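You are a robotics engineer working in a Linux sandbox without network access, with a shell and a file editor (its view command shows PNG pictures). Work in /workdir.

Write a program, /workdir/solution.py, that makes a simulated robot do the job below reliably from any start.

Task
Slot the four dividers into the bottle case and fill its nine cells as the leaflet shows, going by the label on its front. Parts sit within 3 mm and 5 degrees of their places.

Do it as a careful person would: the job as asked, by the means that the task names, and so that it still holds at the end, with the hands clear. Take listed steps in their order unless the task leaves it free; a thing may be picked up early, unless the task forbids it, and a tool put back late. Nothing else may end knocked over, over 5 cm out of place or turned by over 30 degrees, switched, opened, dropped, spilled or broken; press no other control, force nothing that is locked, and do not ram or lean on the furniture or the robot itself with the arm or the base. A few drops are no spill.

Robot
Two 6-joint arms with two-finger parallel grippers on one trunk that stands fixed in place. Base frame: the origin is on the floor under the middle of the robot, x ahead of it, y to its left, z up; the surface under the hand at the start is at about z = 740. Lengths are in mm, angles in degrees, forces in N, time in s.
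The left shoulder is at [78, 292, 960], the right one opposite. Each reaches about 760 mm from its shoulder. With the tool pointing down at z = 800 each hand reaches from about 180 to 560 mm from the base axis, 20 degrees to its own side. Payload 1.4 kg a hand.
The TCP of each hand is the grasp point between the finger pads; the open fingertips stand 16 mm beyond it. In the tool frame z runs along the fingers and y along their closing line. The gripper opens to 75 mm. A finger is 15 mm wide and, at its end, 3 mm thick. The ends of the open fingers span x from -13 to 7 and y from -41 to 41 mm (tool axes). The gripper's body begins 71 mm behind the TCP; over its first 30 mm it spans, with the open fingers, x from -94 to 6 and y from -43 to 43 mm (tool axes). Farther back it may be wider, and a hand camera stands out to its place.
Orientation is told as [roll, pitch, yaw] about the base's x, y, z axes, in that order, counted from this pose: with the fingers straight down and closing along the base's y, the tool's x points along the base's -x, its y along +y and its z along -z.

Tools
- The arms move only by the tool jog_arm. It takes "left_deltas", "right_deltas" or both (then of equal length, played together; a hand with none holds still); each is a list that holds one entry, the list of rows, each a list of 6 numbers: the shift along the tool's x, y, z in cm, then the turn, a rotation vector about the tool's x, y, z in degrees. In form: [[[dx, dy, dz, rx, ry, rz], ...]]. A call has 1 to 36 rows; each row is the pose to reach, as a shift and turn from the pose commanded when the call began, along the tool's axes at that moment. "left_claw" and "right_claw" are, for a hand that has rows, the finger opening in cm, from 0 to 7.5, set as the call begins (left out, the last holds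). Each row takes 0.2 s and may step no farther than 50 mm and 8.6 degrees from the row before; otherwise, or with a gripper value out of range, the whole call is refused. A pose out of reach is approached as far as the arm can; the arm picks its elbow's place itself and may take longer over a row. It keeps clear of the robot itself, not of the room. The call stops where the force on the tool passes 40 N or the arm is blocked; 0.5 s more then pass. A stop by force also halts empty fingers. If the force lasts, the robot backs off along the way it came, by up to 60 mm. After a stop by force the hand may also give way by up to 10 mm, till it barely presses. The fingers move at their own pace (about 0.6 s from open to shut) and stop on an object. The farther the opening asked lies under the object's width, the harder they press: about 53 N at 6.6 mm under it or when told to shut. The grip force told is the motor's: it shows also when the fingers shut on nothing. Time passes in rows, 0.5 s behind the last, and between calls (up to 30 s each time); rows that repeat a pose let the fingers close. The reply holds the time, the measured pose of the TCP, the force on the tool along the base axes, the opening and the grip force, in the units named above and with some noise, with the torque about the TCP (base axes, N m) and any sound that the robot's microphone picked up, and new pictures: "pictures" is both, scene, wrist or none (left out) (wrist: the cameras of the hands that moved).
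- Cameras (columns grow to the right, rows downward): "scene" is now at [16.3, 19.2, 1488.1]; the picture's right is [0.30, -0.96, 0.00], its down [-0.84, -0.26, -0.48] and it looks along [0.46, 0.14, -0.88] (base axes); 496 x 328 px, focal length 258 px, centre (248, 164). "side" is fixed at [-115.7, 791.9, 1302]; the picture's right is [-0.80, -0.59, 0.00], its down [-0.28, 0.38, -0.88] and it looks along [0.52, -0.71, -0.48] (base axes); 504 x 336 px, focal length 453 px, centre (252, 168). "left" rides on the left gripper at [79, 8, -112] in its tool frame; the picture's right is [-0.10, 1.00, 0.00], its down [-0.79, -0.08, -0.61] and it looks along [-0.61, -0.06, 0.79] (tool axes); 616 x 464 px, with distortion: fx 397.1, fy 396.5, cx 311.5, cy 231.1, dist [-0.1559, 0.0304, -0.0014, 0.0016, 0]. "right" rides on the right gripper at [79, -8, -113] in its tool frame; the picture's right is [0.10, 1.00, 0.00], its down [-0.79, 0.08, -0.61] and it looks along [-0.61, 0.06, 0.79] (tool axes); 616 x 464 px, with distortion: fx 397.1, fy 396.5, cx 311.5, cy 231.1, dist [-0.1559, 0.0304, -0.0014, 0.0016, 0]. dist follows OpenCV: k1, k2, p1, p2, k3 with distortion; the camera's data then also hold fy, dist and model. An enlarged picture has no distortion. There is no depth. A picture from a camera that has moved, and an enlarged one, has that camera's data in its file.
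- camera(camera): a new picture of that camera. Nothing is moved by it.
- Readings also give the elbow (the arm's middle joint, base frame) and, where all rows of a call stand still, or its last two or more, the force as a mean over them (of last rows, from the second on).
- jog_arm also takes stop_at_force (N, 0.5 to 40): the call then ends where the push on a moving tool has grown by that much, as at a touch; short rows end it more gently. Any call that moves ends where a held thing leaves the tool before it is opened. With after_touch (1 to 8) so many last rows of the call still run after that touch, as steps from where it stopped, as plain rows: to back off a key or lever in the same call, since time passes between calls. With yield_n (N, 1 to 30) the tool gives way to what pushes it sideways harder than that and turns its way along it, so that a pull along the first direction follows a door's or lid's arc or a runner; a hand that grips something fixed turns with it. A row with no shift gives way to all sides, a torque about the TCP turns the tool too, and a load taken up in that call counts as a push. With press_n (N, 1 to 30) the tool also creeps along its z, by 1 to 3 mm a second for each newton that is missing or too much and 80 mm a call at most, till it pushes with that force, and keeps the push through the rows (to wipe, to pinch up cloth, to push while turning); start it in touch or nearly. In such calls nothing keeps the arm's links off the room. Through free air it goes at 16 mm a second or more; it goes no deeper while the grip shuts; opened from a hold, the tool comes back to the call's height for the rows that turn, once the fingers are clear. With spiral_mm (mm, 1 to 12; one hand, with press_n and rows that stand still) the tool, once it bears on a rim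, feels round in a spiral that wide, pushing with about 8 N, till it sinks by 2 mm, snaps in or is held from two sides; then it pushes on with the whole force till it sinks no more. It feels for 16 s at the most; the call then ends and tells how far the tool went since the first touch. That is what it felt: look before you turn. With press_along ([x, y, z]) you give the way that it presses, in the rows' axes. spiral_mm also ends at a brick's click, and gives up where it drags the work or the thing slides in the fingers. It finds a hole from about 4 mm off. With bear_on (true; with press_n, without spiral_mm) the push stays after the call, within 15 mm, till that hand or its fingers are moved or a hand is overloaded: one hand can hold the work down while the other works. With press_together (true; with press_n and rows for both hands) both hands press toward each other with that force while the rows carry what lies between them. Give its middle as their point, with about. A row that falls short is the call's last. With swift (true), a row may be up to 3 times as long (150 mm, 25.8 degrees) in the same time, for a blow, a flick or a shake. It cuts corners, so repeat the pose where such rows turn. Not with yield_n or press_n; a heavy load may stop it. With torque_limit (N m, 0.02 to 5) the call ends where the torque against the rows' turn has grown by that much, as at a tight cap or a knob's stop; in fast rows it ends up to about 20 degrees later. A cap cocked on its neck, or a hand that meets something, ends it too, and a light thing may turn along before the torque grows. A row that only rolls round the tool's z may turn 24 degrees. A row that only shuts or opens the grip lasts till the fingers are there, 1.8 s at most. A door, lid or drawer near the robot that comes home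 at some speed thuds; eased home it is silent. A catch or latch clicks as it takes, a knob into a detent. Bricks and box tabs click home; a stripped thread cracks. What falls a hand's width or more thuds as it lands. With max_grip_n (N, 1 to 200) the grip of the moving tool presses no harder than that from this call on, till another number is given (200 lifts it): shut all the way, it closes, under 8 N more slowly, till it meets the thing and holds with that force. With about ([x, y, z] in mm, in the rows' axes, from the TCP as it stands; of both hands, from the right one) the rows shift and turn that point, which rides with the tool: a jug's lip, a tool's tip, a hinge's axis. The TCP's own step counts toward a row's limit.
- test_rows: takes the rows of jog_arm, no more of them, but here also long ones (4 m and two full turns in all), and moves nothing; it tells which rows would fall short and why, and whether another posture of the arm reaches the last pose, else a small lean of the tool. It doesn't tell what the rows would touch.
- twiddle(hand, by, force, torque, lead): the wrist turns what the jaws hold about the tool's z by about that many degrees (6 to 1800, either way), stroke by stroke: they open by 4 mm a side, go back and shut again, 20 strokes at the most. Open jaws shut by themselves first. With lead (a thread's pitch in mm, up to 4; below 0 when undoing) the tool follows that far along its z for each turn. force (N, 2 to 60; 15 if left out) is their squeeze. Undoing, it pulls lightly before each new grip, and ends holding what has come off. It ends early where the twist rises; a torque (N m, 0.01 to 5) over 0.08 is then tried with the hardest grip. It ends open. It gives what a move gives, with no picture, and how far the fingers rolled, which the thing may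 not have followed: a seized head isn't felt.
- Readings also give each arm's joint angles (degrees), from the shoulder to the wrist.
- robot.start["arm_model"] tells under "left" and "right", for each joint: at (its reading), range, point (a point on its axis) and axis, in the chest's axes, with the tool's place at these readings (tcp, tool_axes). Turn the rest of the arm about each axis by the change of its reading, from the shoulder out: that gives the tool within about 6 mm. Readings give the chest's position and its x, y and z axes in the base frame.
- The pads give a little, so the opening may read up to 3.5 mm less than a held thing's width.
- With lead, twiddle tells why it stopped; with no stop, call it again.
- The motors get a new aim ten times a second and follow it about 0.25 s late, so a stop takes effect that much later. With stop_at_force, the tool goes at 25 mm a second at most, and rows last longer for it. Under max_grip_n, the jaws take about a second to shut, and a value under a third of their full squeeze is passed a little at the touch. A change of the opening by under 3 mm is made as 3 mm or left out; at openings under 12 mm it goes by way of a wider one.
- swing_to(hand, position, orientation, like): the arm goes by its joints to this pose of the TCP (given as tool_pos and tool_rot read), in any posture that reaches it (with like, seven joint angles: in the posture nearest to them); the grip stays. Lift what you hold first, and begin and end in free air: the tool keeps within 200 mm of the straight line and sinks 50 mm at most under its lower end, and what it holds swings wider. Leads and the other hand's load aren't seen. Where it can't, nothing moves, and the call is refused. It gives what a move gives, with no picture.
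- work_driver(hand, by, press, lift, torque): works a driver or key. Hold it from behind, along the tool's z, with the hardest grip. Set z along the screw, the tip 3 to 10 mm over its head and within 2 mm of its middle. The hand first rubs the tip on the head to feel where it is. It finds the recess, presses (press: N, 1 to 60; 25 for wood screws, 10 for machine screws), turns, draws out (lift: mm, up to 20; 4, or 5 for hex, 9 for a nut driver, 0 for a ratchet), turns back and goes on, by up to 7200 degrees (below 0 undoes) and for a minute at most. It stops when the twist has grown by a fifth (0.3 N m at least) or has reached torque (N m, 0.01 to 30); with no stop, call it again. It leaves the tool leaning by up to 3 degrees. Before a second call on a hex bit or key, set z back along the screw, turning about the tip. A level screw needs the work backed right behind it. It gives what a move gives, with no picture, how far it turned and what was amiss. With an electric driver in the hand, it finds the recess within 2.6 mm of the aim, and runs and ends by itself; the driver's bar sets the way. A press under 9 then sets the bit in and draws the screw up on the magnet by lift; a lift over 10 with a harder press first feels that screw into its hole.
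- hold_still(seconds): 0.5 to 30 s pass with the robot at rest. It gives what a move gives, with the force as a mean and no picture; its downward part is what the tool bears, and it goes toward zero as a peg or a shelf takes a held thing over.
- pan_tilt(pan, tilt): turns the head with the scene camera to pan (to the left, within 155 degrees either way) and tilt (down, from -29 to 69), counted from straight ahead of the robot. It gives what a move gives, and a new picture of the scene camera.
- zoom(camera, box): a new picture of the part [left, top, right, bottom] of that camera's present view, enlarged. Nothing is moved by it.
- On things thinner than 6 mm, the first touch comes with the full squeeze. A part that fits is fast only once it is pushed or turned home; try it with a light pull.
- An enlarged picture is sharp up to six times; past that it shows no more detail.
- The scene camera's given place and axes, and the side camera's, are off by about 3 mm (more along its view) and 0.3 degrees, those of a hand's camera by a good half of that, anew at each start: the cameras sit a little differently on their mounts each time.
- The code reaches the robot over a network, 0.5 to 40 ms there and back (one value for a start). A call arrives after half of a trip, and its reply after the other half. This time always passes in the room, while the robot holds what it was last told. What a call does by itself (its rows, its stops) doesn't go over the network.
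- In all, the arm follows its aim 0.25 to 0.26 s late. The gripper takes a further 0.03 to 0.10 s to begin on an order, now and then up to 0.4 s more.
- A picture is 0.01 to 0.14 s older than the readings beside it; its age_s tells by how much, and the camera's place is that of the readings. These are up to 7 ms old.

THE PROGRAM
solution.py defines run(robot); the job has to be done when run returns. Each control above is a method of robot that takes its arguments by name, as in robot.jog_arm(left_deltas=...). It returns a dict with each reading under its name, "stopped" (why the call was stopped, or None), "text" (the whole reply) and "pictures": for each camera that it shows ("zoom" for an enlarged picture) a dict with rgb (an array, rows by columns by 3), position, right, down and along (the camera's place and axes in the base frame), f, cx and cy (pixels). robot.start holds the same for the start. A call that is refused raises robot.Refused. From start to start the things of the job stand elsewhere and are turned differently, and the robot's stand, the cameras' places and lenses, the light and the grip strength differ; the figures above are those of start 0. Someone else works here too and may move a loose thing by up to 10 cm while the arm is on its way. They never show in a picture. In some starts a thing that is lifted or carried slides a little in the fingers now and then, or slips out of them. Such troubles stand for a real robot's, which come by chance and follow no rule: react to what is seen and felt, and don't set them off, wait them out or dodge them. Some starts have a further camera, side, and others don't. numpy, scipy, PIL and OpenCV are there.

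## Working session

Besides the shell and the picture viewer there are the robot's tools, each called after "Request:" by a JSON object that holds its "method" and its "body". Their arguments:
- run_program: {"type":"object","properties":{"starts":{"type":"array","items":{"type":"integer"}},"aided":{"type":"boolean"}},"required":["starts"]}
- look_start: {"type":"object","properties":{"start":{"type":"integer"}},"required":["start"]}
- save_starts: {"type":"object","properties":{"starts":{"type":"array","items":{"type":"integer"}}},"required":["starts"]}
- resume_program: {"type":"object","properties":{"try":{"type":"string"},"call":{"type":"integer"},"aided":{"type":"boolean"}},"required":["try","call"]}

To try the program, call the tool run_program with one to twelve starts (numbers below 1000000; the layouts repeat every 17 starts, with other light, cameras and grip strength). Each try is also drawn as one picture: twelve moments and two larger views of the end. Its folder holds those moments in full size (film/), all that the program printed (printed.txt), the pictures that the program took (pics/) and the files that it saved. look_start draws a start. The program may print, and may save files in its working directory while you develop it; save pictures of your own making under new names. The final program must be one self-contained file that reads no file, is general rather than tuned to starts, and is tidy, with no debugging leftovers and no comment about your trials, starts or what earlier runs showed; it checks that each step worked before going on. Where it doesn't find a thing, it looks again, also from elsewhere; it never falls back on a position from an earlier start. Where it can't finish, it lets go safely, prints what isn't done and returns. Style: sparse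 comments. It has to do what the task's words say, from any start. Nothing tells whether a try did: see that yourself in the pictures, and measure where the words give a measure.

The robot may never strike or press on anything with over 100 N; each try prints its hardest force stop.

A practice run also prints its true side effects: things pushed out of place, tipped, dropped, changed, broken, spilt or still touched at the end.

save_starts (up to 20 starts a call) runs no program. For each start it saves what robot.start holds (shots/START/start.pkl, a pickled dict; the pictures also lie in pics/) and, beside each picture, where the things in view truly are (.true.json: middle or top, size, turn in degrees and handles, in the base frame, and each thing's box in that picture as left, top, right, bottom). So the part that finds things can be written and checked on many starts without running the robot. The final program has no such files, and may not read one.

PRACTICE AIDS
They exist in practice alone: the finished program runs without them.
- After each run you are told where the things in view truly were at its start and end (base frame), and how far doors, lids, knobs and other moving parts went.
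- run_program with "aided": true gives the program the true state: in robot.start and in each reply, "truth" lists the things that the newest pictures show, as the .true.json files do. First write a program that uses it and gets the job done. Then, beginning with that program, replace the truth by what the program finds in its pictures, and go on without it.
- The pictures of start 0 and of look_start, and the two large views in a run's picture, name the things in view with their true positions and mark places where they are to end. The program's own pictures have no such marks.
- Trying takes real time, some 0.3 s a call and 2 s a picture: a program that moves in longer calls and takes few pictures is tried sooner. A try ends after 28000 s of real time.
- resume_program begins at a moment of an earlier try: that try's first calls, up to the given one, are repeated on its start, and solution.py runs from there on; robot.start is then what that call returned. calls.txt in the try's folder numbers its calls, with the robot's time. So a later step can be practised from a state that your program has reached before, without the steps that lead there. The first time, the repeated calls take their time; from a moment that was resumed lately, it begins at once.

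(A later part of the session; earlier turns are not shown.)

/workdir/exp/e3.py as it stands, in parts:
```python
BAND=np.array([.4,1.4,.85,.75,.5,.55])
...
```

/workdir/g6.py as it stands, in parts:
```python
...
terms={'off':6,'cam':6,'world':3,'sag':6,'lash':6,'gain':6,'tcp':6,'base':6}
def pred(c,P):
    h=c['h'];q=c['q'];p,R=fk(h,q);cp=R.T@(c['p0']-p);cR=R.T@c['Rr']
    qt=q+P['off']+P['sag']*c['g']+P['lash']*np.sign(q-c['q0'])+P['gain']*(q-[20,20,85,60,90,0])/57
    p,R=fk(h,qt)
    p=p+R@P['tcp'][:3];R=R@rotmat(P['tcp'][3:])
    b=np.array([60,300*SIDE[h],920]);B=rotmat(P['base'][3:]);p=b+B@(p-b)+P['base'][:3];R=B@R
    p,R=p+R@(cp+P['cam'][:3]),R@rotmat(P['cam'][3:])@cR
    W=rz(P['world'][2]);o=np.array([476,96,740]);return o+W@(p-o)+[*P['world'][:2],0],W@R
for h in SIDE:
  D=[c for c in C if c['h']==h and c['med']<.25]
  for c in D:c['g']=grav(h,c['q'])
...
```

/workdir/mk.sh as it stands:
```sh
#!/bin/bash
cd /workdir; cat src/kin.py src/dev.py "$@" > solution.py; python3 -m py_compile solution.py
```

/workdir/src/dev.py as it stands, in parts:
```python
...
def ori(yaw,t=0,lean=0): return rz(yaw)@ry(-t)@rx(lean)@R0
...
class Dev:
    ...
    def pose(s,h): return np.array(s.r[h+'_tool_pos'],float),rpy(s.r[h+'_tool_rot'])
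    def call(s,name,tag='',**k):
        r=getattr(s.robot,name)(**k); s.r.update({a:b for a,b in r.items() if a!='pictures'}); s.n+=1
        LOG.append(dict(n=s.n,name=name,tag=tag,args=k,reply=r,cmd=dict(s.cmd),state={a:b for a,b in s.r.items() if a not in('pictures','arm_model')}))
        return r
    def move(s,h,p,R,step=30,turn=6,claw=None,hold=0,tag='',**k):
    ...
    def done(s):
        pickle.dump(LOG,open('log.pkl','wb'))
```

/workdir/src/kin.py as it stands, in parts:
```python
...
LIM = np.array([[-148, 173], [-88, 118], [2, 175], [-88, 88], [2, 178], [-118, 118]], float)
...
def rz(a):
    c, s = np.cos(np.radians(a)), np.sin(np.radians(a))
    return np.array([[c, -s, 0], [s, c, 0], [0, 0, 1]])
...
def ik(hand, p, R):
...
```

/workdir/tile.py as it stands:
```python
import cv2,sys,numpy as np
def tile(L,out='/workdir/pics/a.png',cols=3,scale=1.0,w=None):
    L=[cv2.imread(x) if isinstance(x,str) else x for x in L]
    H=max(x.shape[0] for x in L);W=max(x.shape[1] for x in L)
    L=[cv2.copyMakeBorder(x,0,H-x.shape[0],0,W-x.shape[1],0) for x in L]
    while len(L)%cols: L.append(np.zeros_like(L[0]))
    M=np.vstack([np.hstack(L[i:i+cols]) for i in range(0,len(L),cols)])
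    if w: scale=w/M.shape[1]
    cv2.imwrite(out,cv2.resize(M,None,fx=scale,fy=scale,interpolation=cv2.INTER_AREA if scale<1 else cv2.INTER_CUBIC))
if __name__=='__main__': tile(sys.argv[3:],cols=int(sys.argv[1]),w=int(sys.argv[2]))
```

```bash
cd /workdir; sed -i "s/and c\['med'\]<.25\]/and c['med']<.25 and not(h=='left' and c['q'][3]>77)]/; s/x\/20,/x\/np.concatenate([PR[k] for k in use]),/; s/^def pred/PR=dict(off=[5]*6,cam=[1.5]*3+[.2]*3,world=[1]*3,sag=[3]*6,lash=[.3]*6,gain=[2]*6,tcp=[20]*3+[5]*3,base=[30]*3+[1]*3,sh=[30]*3,rot=[30]*3,link=[5]*4)\ndef pred/; s/^terms={/terms={'sh':3,'rot':3,'link':4,/; s/    p=p+R@P\['tcp'\]/    A=rz(-SIDE[h]*qt[0]);p=p+P['sh']+A@(P['rot']+ry(qt[1])@[0,0,P['link'][0]]+ry(qt[1]+qt[2]-103.8)@[P['link'][1],0,0]+ry(qt[1:4].sum()-180)@[P['link'][2],0,P['link'][3]])+R@P['tcp']/" g6.py
echo "  if h=='left':
    for c,x in zip(D,e):print(c['n'],c['q'].round(0),np.sign(c['q']-c['q0']).astype(int),x)" >> g6.py
time python3 g6.py cal12.pkl "off rot lash cam" "off sh rot lash cam" "off sh link lash cam" "off base lash cam" "off sh lash cam sag gain" "off sh lash cam sag" "off sh lash cam"  | sed 's/  */ /g'
```

```text
left ['off', 'rot', 'lash', 'cam', 'world'] cost 902 rms [1.76 2.24 1.71 0.28 0.16 0.09]
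 {'rot': [24.16, -4.42, 19.0], 'off': [-1.38, -0.17, 2.89, 4.88, 1.91, -2.51], 'cam': [0.79, 0.04, 14.22, -0.18, -0.31, 0.02], 'world': [3.65, -1.74, -0.84], 'lash': [-0.19, -0.12, 0.06, -0.05, -0.04, -0.1]}
left ['off', 'sh', 'rot', 'lash', 'cam', 'world'] cost 176 rms [0.6 1.02 1.29 0.18 0.15 0.1 ]
 {'sh': [30.41, -5.0, -3.15], 'rot': [-1.49, -3.3, -3.12], 'off': [-0.12, 0.41, 0.07, 7.15, 1.98, -2.07], 'cam': [3.62, 0.11, -2.66, -0.2, -0.33, 0.01], 'world': [0.0, -0.0, -0.01], 'lash': [-0.2, -0.17, -0.03, -0.07, -0.16, -0.11]}
left ['off', 'sh', 'link', 'lash', 'cam', 'world'] cost 211 rms [0.92 1.03 1.35 0.17 0.18 0.1 ]
 {'sh': [28.59, -6.66, -9.23], 'link': [0.57, -0.88, 0.92, 1.41], 'off': [-0.01, 0.22, -0.09, 7.49, 1.91, -1.97], 'cam': [3.5, 0.04, -1.77, -0.25, -0.34, 0.0], 'world': [0.0, -0.0, -0.0], 'lash': [-0.2, -0.18, -0.04, -0.08, -0.16, -0.12]}
left ['off', 'base', 'lash', 'cam', 'world'] cost 91 rms [0.52 0.46 0.56 0.11 0.11 0.07]
 {'off': [0.47, -0.11, 0.29, 7.21, 1.49, -1.39], 'cam': [3.31, 0.26, -2.1, -0.05, -0.32, 0.0], 'world': [0.0, -0.0, -0.01], 'lash': [-0.21, -0.15, -0.04, -0.1, -0.14, -0.14], 'base': [30.79, -2.7, -6.1, 0.82, -0.09, -0.02]}
left ['off', 'sh', 'lash', 'cam', 'sag', 'gain', 'world'] cost 194 rms [0.94 0.9 1.44 0.15 0.18 0.09]
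 {'sh': [30.74, -7.9, -10.83], 'off': [-0.08, -0.16, 1.62, 8.44, 1.88, -2.03], 'cam': [3.58, 0.05, -0.26, -0.26, -0.33, 0.0], 'world': [0.0, -0.0, -0.0], 'sag': [0.0, -0.27, -4.05, 3.52, 2.65, 0.15], 'lash': [-0.2, -0.19, -0.04, -0.07, -0.14, -0.11], 'gain': [0.35, 0.78, 0.13, -0.55, -0.17, 0.03]}
left ['off', 'sh', 'lash', 'cam', 'sag', 'world'] cost 205 rms [0.94 0.94 1.4 0.15 0.18 0.1 ]
 {'sh': [29.77, -7.26, -7.11], 'off': [-0.02, -0.27, 1.74, 7.33, 1.9, -1.98], 'cam': [3.73, 0.07, -1.6, -0.25, -0.31, 0.0], 'world': [0.0, -0.0, -0.0], 'sag': [0.0, 0.3, -2.96, 5.27, 4.62, 0.23], 'lash': [-0.2, -0.19, -0.04, -0.08, -0.14, -0.11]}
left ['off', 'sh', 'lash', 'cam', 'world'] cost 216 rms [0.92 1.11 1.44 0.18 0.18 0.1 ]
 {'sh': [28.72, -6.62, -6.49], 'off': [-0.01, 0.25, 0.13, 7.24, 1.9, -1.97], 'cam': [3.51, -0.01, -2.21, -0.26, -0.34, 0.0], 'world': [0.0, -0.0, -0.0], 'lash': [-0.2, -0.17, -0.04, -0.09, -0.15, -0.11]}
63 [ 13. 1. 107. 50. 82. -63.] [ 1 -1 1 -1 -1 -1] [ 0.77 -0.82 -2.9 0.18 -0.03 0.08]
65 [14. 27. 81. 63. 70. 98.] [ 1 1 -1 1 -1 1] [ 0.72 -1.25 -0.37 0.26 -0. -0.11]
67 [41. 25. 70. 76. 98. 91.] [ 1 -1 1 -1 1 1] [-2.06 -0.34 2.24 0.12 -0.28 0.09]
69 [41. 24. 70. 76. 98. 92.] [-1 1 -1 1 -1 -1] [-1.13 -1.25 2.3 0.28 -0.13 -0.04]
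73 [25. 10. 96. 59. 84. 90.] [-1 -1 1 -1 -1 -1] [-1.08 -0.83 0.69 0.24 -0.28 0.07]
76 [ 25. 22. 85. 65. 86. -15.] [-1 -1 1 -1 -1 -1] [-0.56 -1.28 -0.33 0.2 0.01 -0.08]
78 [ 25. 23. 85. 66. 85. -15.] [ 1 1 -1 1 1 1] [ 0.46 -1.15 -0.87 0.32 0.1 -0.09]
82 [ 16. 14. 100. 46. 88. -66.] [-1 -1 1 -1 1 -1] [ 0.48 -1.49 -1.39 0.28 0.06 0.02]
83 [ 40. 4. 102. 59. 96. 10.] [ 1 -1 1 1 1 1] [-1.12 0.4 0.32 0.12 0.13 0.14]
84 [ -9. 6. 109. 50. 65. -80.] [-1 1 1 -1 -1 -1] [ 1.99 -0.81 -2.06 0.21 0.26 -0.08]
91 [ 30. -13. 116. 59. 105. -4.] [ 1 -1 1 -1 1 1] [-0.72 1.09 0.57 -0.28 -0.14 0.05]
92 [17. 27. 81. 66. 76. 18.] [-1 1 -1 1 -1 1] [ 0.39 -1.88 -0.8 0.27 -0. -0.12]
93 [ 24. -9. 119. 47. 92. 1.] [ 1 -1 1 -1 1 -1] [-0.35 0.4 -0.14 -0.14 0.01 -0.09]
100 [ 9. -20. 132. 42. 75. -11.] [ 1 -1 1 -1 -1 1] [-0.19 0.44 0.19 0.13 -0.03 0.16]
102 [ 43. 17. 93. 57. 101. 95.] [ 1 -1 1 -1 1 1] [-1.03 0.49 1.9 0.03 -0.27 0.03]
104 [ 18. 20. 89. 62. 88. -69.] [-1 1 -1 1 -1 -1] [ 0.47 -1.55 -1.87 0.38 0.32 -0.13]
106 [ 18. 19. 89. 62. 88. -69.] [ 1 -1 1 -1 1 1] [-0.08 -1.61 -1.34 0.38 0.08 -0.01]
111 [ 48. 31. 72. 71. 110. 91.] [ 1 1 -1 1 1 1] [-0.73 0.16 2.4 0.21 -0.25 0.03]
112 [11. 23. 79. 74. 63. 70.] [-1 -1 1 1 -1 -1] [-0.55 -3.44 0.05 0.48 -0.37 -0.15]
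114 [20. 33. 67. 74. 72. 87.] [-1 1 1 -1 -1 -1] [-0.62 -1.59 0.68 0.42 -0.12 -0.14]
116 [20. 33. 65. 75. 71. 86.] [ 1 -1 -1 1 1 1] [-1.62 -2.07 1.28 0.44 -0.37 -0.12]
121 [ 42. 7. 108. 48. 100. 92.] [ 1 -1 1 -1 1 -1] [-1.37 1.03 1.17 0.05 -0.01 0.14]
right ['off', 'rot', 'lash', 'cam', 'world'] cost 148 rms [0.53 0.59 0.92 0.1 0.09 0.12]
 {'rot': [-1.21, 2.14, 0.44], 'off': [0.07, 0.47, 0.26, -0.74, 1.0, -1.03], 'cam': [0.45, 0.05, -3.58, 0.19, -0.38, 0.0], 'world': [-0.12, -0.03, -0.64], 'lash': [-0.16, -0.09, -0.04, -0.05, -0.08, -0.08]}
right ['off', 'sh', 'rot', 'lash', 'cam', 'world'] cost 145 rms [0.51 0.6 0.93 0.1 0.09 0.12]
 {'sh': [-5.4, 4.09, 0.58], 'rot': [-0.24, 2.06, 0.58], 'off': [-0.58, 0.43, 0.37, -0.8, 1.0, -1.05], 'cam': [0.37, 0.01, -2.97, 0.19, -0.38, 0.0], 'world': [-0.0, 0.0, -0.01], 'lash': [-0.16, -0.09, -0.04, -0.05, -0.08, -0.08]}
right ['off', 'sh', 'link', 'lash', 'cam', 'world'] cost 148 rms [0.54 0.58 0.94 0.11 0.09 0.12]
 {'sh': [-8.67, 3.64, -5.24], 'link': [2.71, 1.27, 0.25, 2.02], 'off': [-0.57, 0.32, -0.32, 0.0, 0.97, -1.05], 'cam': [0.11, -0.16, -1.14, 0.21, -0.38, 0.01], 'world': [-0.0, 0.0, -0.01], 'lash': [-0.18, -0.1, -0.05, -0.06, -0.09, -0.09]}
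right ['off', 'base', 'lash', 'cam', 'world'] cost 70 rms [0.43 0.47 0.31 0.08 0.07 0.08]
 {'off': [-0.21, 0.42, 0.38, -0.73, 0.68, -0.54], 'cam': [0.1, -0.29, -3.08, 0.06, -0.32, 0.01], 'world': [-0.0, 0.0, -0.01], 'lash': [-0.17, -0.07, -0.03, -0.05, -0.09, -0.09], 'base': [-4.0, 2.71, 0.75, -0.41, -0.48, -0.01]}
right ['off', 'sh', 'lash', 'cam', 'sag', 'gain', 'world'] cost 146 rms [0.55 0.61 0.91 0.1 0.09 0.12]
 {'sh': [-6.73, 5.31, -0.31], 'off': [-0.59, -1.18, 1.7, -0.53, 0.97, -1.05], 'cam': [0.38, -0.15, -2.25, 0.21, -0.35, 0.01], 'world': [-0.0, 0.0, -0.01], 'sag': [0.0, 1.81, -3.11, 5.67, 5.24, 2.48], 'lash': [-0.17, -0.1, -0.05, -0.05, -0.08, -0.1], 'gain': [0.08, -0.74, 0.42, 0.37, 0.31, 0.04]}
right ['off', 'sh', 'lash', 'cam', 'sag', 'world'] cost 155 rms [0.59 0.61 0.95 0.1 0.1 0.12]
 {'sh': [-6.23, 5.47, 0.72], 'off': [-0.54, 0.09, 0.6, -0.7, 0.97, -1.02], 'cam': [0.57, -0.0, -2.26, 0.22, -0.39, 0.01], 'world': [-0.0, 0.0, -0.01], 'sag': [0.0, 0.18, -0.43, 2.32, 2.22, 1.8], 'lash': [-0.16, -0.1, -0.04, -0.04, -0.08, -0.08]}
right ['off', 'sh', 'lash', 'cam', 'world'] cost 159 rms [0.55 0.65 0.97 0.11 0.1 0.12]
 {'sh': [-6.51, 5.11, 0.96], 'off': [-0.53, 0.4, 0.37, -0.76, 0.97, -1.01], 'cam': [0.43, 0.0, -2.92, 0.22, -0.39, 0.01], 'world': [-0.0, 0.0, -0.01], 'lash': [-0.17, -0.09, -0.04, -0.04, -0.08, -0.08]}
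real	0m12.715s
user	0m12.856s
sys	0m0.048s
```

```bash
cd /workdir
cat > exp/e4.py <<'E'
def run(robot):
    D=Dev(robot); h='left'
    K=np.array([398,444,0.]); A=rz(-9)
    D.move(h,K+A@[-50,-20,900],ori(-9,0),claw=0,hold=3)
    D.move(h,K+A@[-50,-20,768],ori(-9,0),step=10,stop_at_force=25,pictures='wrist')
    D.move(h,K+A@[-50,-100,768],ori(-9,0),step=5,pictures='both')
    D.cmd[h]=D.pose(h)
    D.move(h,D.cmd[h][0]+[0,10,150],ori(-9,0))
    D.call('pan_tilt',pan=10,tilt=55)
    eye=D.call('camera',camera='scene')['pictures']['scene']
    p=np.array([330,110,1030.]); d=p-eye['position']; d/=np.linalg.norm(d)
    def shot():
        c=D.pose(h)[0]+D.pose(h)[1]@[-10,0,-80]-eye['position']; z=c@eye['along']; u=248+eye['f']*(c@eye['right'])/z; v=164+eye['f']*(c@eye['down'])/z
        D.call('zoom',camera='scene',box=[u-93,v-62,u+93,v+62])
    for yaw,t,lean,claw in [(-90,0,35,30),(-90,0,35,0),(0,0,0,30),(0,-25,0,30),(-80,0,0,30),(-80,60,0,30)]:
        R=ori(yaw,t,lean); print(ik(h,p,R))
        q,m=ik(h,p,R)
        if m<5 or (q<LIM[:,0]).any() or (q>LIM[:,1]).any(): continue
        D.move(h,p,R,claw=claw,hold=2); shot()
        D.call('zoom',camera='side',box=[150,0,400,170])
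    D.done()
E
./mk.sh exp/e4.py; python3 - <<'E'
import cv2,numpy as np
from tile import tile
L=[]
for i in range(17):
    for c in ('scene',):
        im=cv2.imread(f'/workdir/shots/{i}/pics/000_{c}.png')
        x,y={0:(282,103),1:(293,141),2:(262,112),3:(283,116),4:(262,110),5:(296,100),6:(250,118),7:(276,113),8:(268,148),9:(300,77),10:(253,103),11:(285,98),12:(293,69),13:(294,77),14:(290,104),15:(267,124),16:(251,83)}[i]
        L.append(cv2.resize(im[y-22:y+22,x-22:x+22],None,fx=4,fy=4,interpolation=cv2.INTER_CUBIC))
tile(L,cols=6,out='/workdir/pics/b.png')
E
```

```text
(no output)
```

Request:
{"method": "run_program", "body": {"starts": [0]}}

```text
start 0: the program ran to its end; ended at 25 s after 15 calls; force stops 0; side effects: none; picture: runs/006_start0/film.png
truly, at the start (base frame, mm): bottle case middle [434.0, 213.0, 783.0], turned 98.0 degrees; divider middle [324.0, 456.0, 785.0], turned -99.0 degrees; divider middle [373.0, 448.0, 785.0], turned -99.0 degrees; divider middle [423.0, 441.0, 785.0], turned -99.0 degrees; divider middle [472.0, 433.0, 785.0], turned -99.0 degrees; body wash bottle middle [285.0, 96.0, 808.0], turned 175.0 degrees; shampoo bottle middle [314.0, -21.0, 808.0], turned -136.0 degrees; hand lotion bottle middle [336.0, -145.0, 808.0], turned -142.0 degrees; shampoo bottle middle [421.0, -31.0, 808.0], turned -116.0 degrees; hand lotion bottle middle [421.0, -112.0, 808.0], turned -100.0 degrees; body wash bottle middle [384.0, -225.0, 808.0], turned -91.0 degrees; hand lotion bottle middle [512.0, 49.0, 808.0], turned -73.0 degrees; body wash bottle middle [544.0, -38.0, 808.0], turned -86.0 degrees; shampoo bottle middle [615.0, -115.0, 808.0], turned -47.0 degrees; divider holder middle [398.0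, 444.0, 754.0], turned -99.0 degrees
truly, at the end (base frame, mm): bottle case middle [434.0, 213.0, 783.0], turned 98.0 degrees; divider middle [324.0, 455.0, 785.0], turned -99.0 degrees; divider middle [375.0, 443.0, 785.0], turned -99.0 degrees; divider middle [423.0, 441.0, 785.0], turned -99.0 degrees; divider middle [472.0, 433.0, 785.0], turned -99.0 degrees; body wash bottle middle [285.0, 96.0, 808.0], turned 175.0 degrees; shampoo bottle middle [314.0, -21.0, 808.0], turned -136.0 degrees; hand lotion bottle middle [336.0, -145.0, 808.0], turned -142.0 degrees; shampoo bottle middle [421.0, -31.0, 808.0], turned -116.0 degrees; hand lotion bottle middle [421.0, -112.0, 808.0], turned -100.0 degrees; body wash bottle middle [384.0, -225.0, 808.0], turned -91.0 degrees; hand lotion bottle middle [512.0, 49.0, 808.0], turned -73.0 degrees; body wash bottle middle [544.0, -38.0, 808.0], turned -86.0 degrees; shampoo bottle middle [615.0, -115.0, 808.0], turned -47.0 degrees
1  left t=3.2 cmd [345.49 432.07 900.  ] err [-5.59 -1.77  1.2 ] [0.24 0.87 0.5 ] F [-5.1, -2.7, -0.5] w 0.0 
2  left t=9.1 cmd [345.49 432.07 768.  ] err [ 3.11  2.33 49.2 ] [ 0.93 -0.55  0.4 ] F [-0.3, -0.2, 0.0] w 0.0 stopped in row 14 (left hand): the force on the tool changed by as much as was asked; the commanded pose now lies on the row's line, as far along as the tool got
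3  left t=12.8 cmd [332.97 353.05 768.  ] err [ 1.33  5.75 42.6 ] [1.16 0.93 0.09] F [6.0, 3.1, -2.2] w 0.0 
4  left t=14.6 cmd [334.3 368.8 960.6] err [ 1.5 -2.7 -4.6] [ 0.44 -1.69  0.21] F [0.7, -1.3, -2.1] w 0.0 
(array([ 53.27,  -1.87, 103.22,  55.93, 117.37, -42.33]), np.float64(149.3926560996149))
7  left t=19.8 cmd [ 330.  110. 1030.] err [-6.2  3.3 -0.2] [-0.1 -0.1  0.9] F [-2.0, 4.3, -2.7] w 30.0 
(array([ 53.27,  -1.87, 103.22,  55.93, 117.37, -42.33]), np.float64(149.3926560996149))
10  left t=21.1 cmd [ 330.  110. 1030.] err [-5.1  1.8  0.8] [-0.4 -0.4  0.8] F [-1.2, 3.8, -2.2] w 0.0 
(array([31.18, 23.2 , 65.  , 91.8 , 90.  , 31.18]), np.float64(50.727657505618424))
(array([ 26.56,  49.99,  30.24, 122.41,  79.11,  24.37]), np.float64(5.324606616235371))
(array([ 40.04,  22.05,  66.63,  91.32,  90.  , -39.96]), np.float64(53.95515245168434))
(array([ 15.68, -12.72, 118.09,  37.74,  38.69, -46.12]), np.float64(199.44527172114584))
13  left t=24.5 cmd [ 330.  110. 1030.] err [-2.2 -2.1  7.6] [ 0.5  -2.    0.45] F [0.8, -1.1, 3.0] w 30.0
```

View /workdir/pics/b.png

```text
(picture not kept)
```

```bash
cd /workdir
python3 tile.py 3 1488 runs/006_start0/pics/*zoom.png
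cat > exp/e4.py <<'E'
def run(robot):
    D=Dev(robot); h='left'
    K=np.array([398,444,0.]); A=rz(-9)
    D.move(h,K+A@[-50,-10,900],ori(81,0),claw=0,hold=3)
    D.move(h,K+A@[-50,-10,762],ori(81,0),step=10,pictures='wrist')
    D.move(h,K+A@[-50,-100,762],ori(81,0),step=4,pictures='both')
    D.move(h,K+A@[-50,-10,762],ori(81,0),step=10,pictures='wrist')
    D.move(h,D.cmd[h][0]+[0,0,150],ori(81,0))
    D.call('pan_tilt',pan=10,tilt=55)
    eye=D.call('camera',camera='scene')['pictures']['scene']
    p=np.array([300,110,930.])
    def shot():
        c=D.pose(h)[0]+D.pose(h)[1]@[-10,0,-80]-eye['position']; z=c@eye['along']; u=248+eye['f']*(c@eye['right'])/z; v=164+eye['f']*(c@eye['down'])/z
        D.call('zoom',camera='scene',box=[u-93,v-62,u+93,v+62])
    for yaw,t,lean,claw in [(-75,0,-35,30),(-75,0,-35,0),(20,-20,0,30),(-75,0,0,30),(20,50,0,30),(60,0,20,30)]:
        R=ori(yaw,t,lean); print(ik(h,p,R))
        q,m=ik(h,p,R)
        if m<5 or (q<LIM[:,0]).any() or (q>LIM[:,1]).any(): continue
        D.move(h,p,R,claw=claw,hold=2); shot()
        D.call('zoom',camera='side',box=[190,20,400,160])
    D.done()
E
./mk.sh exp/e4.py
```

```text
(no output)
```

View /workdir/pics/a.png

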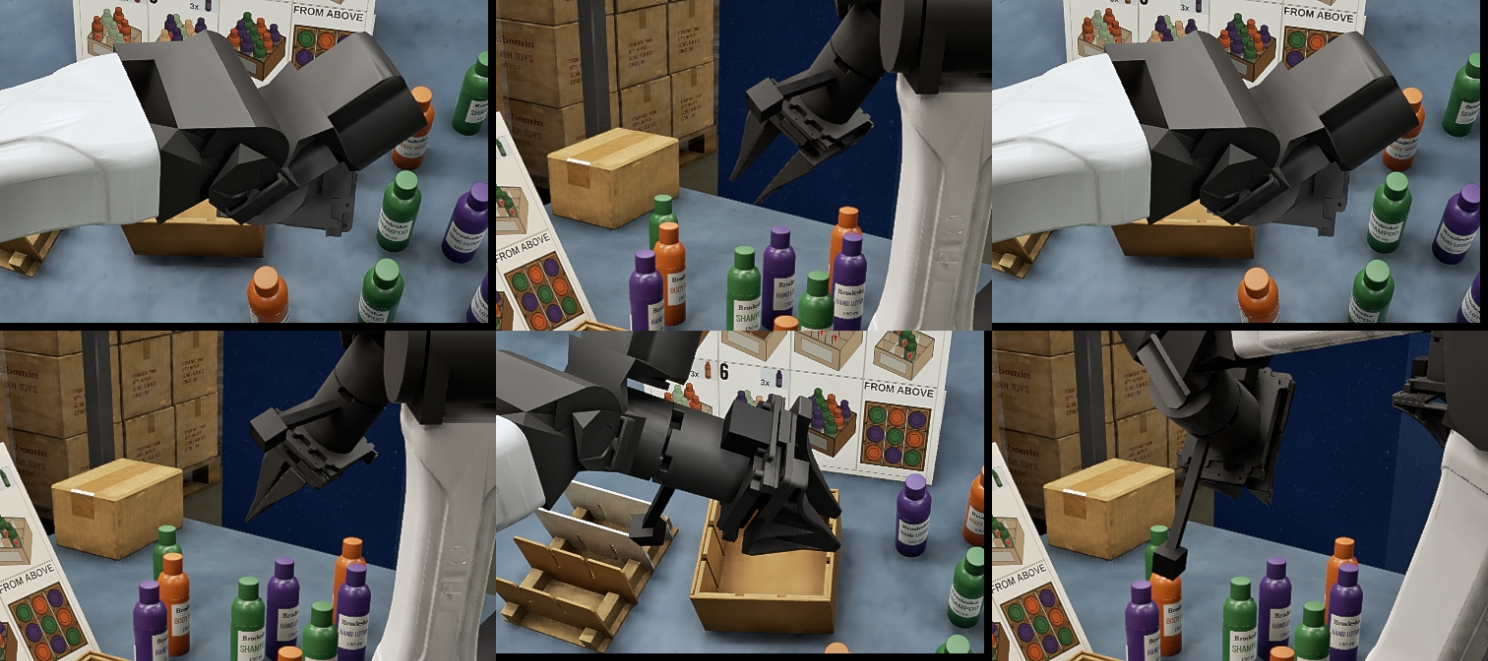

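Request:
{"method": "run_program", "body": {"starts": [0], "aided": true}}

```text
start 0: the program ran to its end; ended at 33 s after 19 calls; force stops 0; side effects: none; picture: runs/007_start0/film.png
truly, at the start (base frame, mm): bottle case middle [434.0, 213.0, 783.0], turned 98.0 degrees; divider middle [324.0, 456.0, 785.0], turned -99.0 degrees; divider middle [373.0, 448.0, 785.0], turned -99.0 degrees; divider middle [423.0, 441.0, 785.0], turned -99.0 degrees; divider middle [472.0, 433.0, 785.0], turned -99.0 degrees; body wash bottle middle [285.0, 96.0, 808.0], turned 175.0 degrees; shampoo bottle middle [314.0, -21.0, 808.0], turned -136.0 degrees; hand lotion bottle middle [336.0, -145.0, 808.0], turned -142.0 degrees; shampoo bottle middle [421.0, -31.0, 808.0], turned -116.0 degrees; hand lotion bottle middle [421.0, -112.0, 808.0], turned -100.0 degrees; body wash bottle middle [384.0, -225.0, 808.0], turned -91.0 degrees; hand lotion bottle middle [512.0, 49.0, 808.0], turned -73.0 degrees; body wash bottle middle [544.0, -38.0, 808.0], turned -86.0 degrees; shampoo bottle middle [615.0, -115.0, 808.0], turned -47.0 degrees; divider holder middle [398.0, 444.0, 754.0], turned -99.0 degrees
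truly, at the end (base frame, mm): bottle case middle [434.0, 213.0, 783.0], turned 98.0 degrees; divider middle [320.0, 404.0, 785.0], turned -92.0 degrees; divider middle [372.0, 413.0, 785.0], turned -92.0 degrees; divider middle [420.0, 411.0, 785.0], turned -91.0 degrees; divider middle [470.0, 412.0, 785.0], turned -91.0 degrees; body wash bottle middle [285.0, 96.0, 808.0], turned 175.0 degrees; shampoo bottle middle [314.0, -21.0, 808.0], turned -136.0 degrees; hand lotion bottle middle [336.0, -145.0, 808.0], turned -142.0 degrees; shampoo bottle middle [421.0, -31.0, 808.0], turned -116.0 degrees; hand lotion bottle middle [421.0, -112.0, 808.0], turned -100.0 degrees; body wash bottle middle [384.0, -225.0, 808.0], turned -91.0 degrees; hand lotion bottle middle [512.0, 49.0, 808.0], turned -73.0 degrees; body wash bottle middle [544.0, -38.0, 808.0], turned -86.0 degrees; shampoo bottle middle [615.0, -115.0, 808.0], turned -47.0 degrees; divider holder middle [395.0, 411.0, 754.0], turned -92.0 degrees; leaflet middle [709.0, 244.0, 873.0], turned -90.0 degrees
1  left t=4.0 cmd [347.05 441.94 900.  ] err [-7.45 -3.64 -0.2 ] [ 0.11  0.69 -0.9 ] F [-4.8, -3.7, -0.8] w 0.0 
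2  left t=7.3 cmd [347.05 441.94 762.  ] err [0.85 2.56 6.3 ] [ 0.77 -0.23 -0.3 ] F [0.0, -0.1, 2.3] w 0.0 
3  left t=12.4 cmd [332.97 353.05 762.  ] err [ 8.43 17.55 -1.1 ] [ 3.17 -1.16  1.88] F [3.9, 7.9, -0.8] w 0.0 
4  left t=14.8 cmd [347.05 441.94 762.  ] err [-2.75 -4.04  2.8 ] [0.52 0.12 0.4 ] F [-4.6, -4.4, 2.5] w 0.0 
5  left t=16.3 cmd [347.05 441.94 912.  ] err [ 4.55 -0.14 -8.1 ] [ 0.84 -0.44  0.1 ] F [1.5, -1.3, -3.0] w 0.0 
(array([ 31.17,  38.37,  73.18,  94.32,  65.56, -49.52]), np.float64(67.82609484493793))
(array([ 31.17,  38.37,  73.18,  94.32,  65.56, -49.52]), np.float64(67.82609484493793))
(array([25.21, 26.79, 89.04, 78.55, 75.95, 43.42]), np.float64(107.39542058886462))
8  left t=20.8 cmd [300. 110. 930.] err [1.6 1.1 1.4] [ 0.66 -1.25  0.43] F [-6.1, 2.4, -1.2] w 30.0 
(array([ 42.76,  16.26,  97.35,  66.39,  90.  , -32.24]), np.float64(131.29611872512726))
11  left t=25.1 cmd [300. 110. 930.] err [-0.7 -0.1 -3.5] [0.38 1.25 0.91] F [5.1, -3.7, 1.4] w 30.0 
(array([ 56.74,  -2.25, 124.93,  42.02, 138.21,  69.86]), np.float64(224.3214742358777))
14  left t=29.7 cmd [300. 110. 930.] err [ 1.2 -1.7  2.6] [-1.48  0.08 -0.2 ] F [0.7, 3.5, 0.6] w 30.0 
(array([30.09, 26.11, 87.06, 86.83, 89.97, 90.08]), np.float64(102.00501249003531))
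17  left t=33.1 cmd [300. 110. 930.] err [-0.5  0.9  0.6] [ 0.15 -1.13 -1.01] F [-6.6, 2.9, -1.7] w 30.0
```

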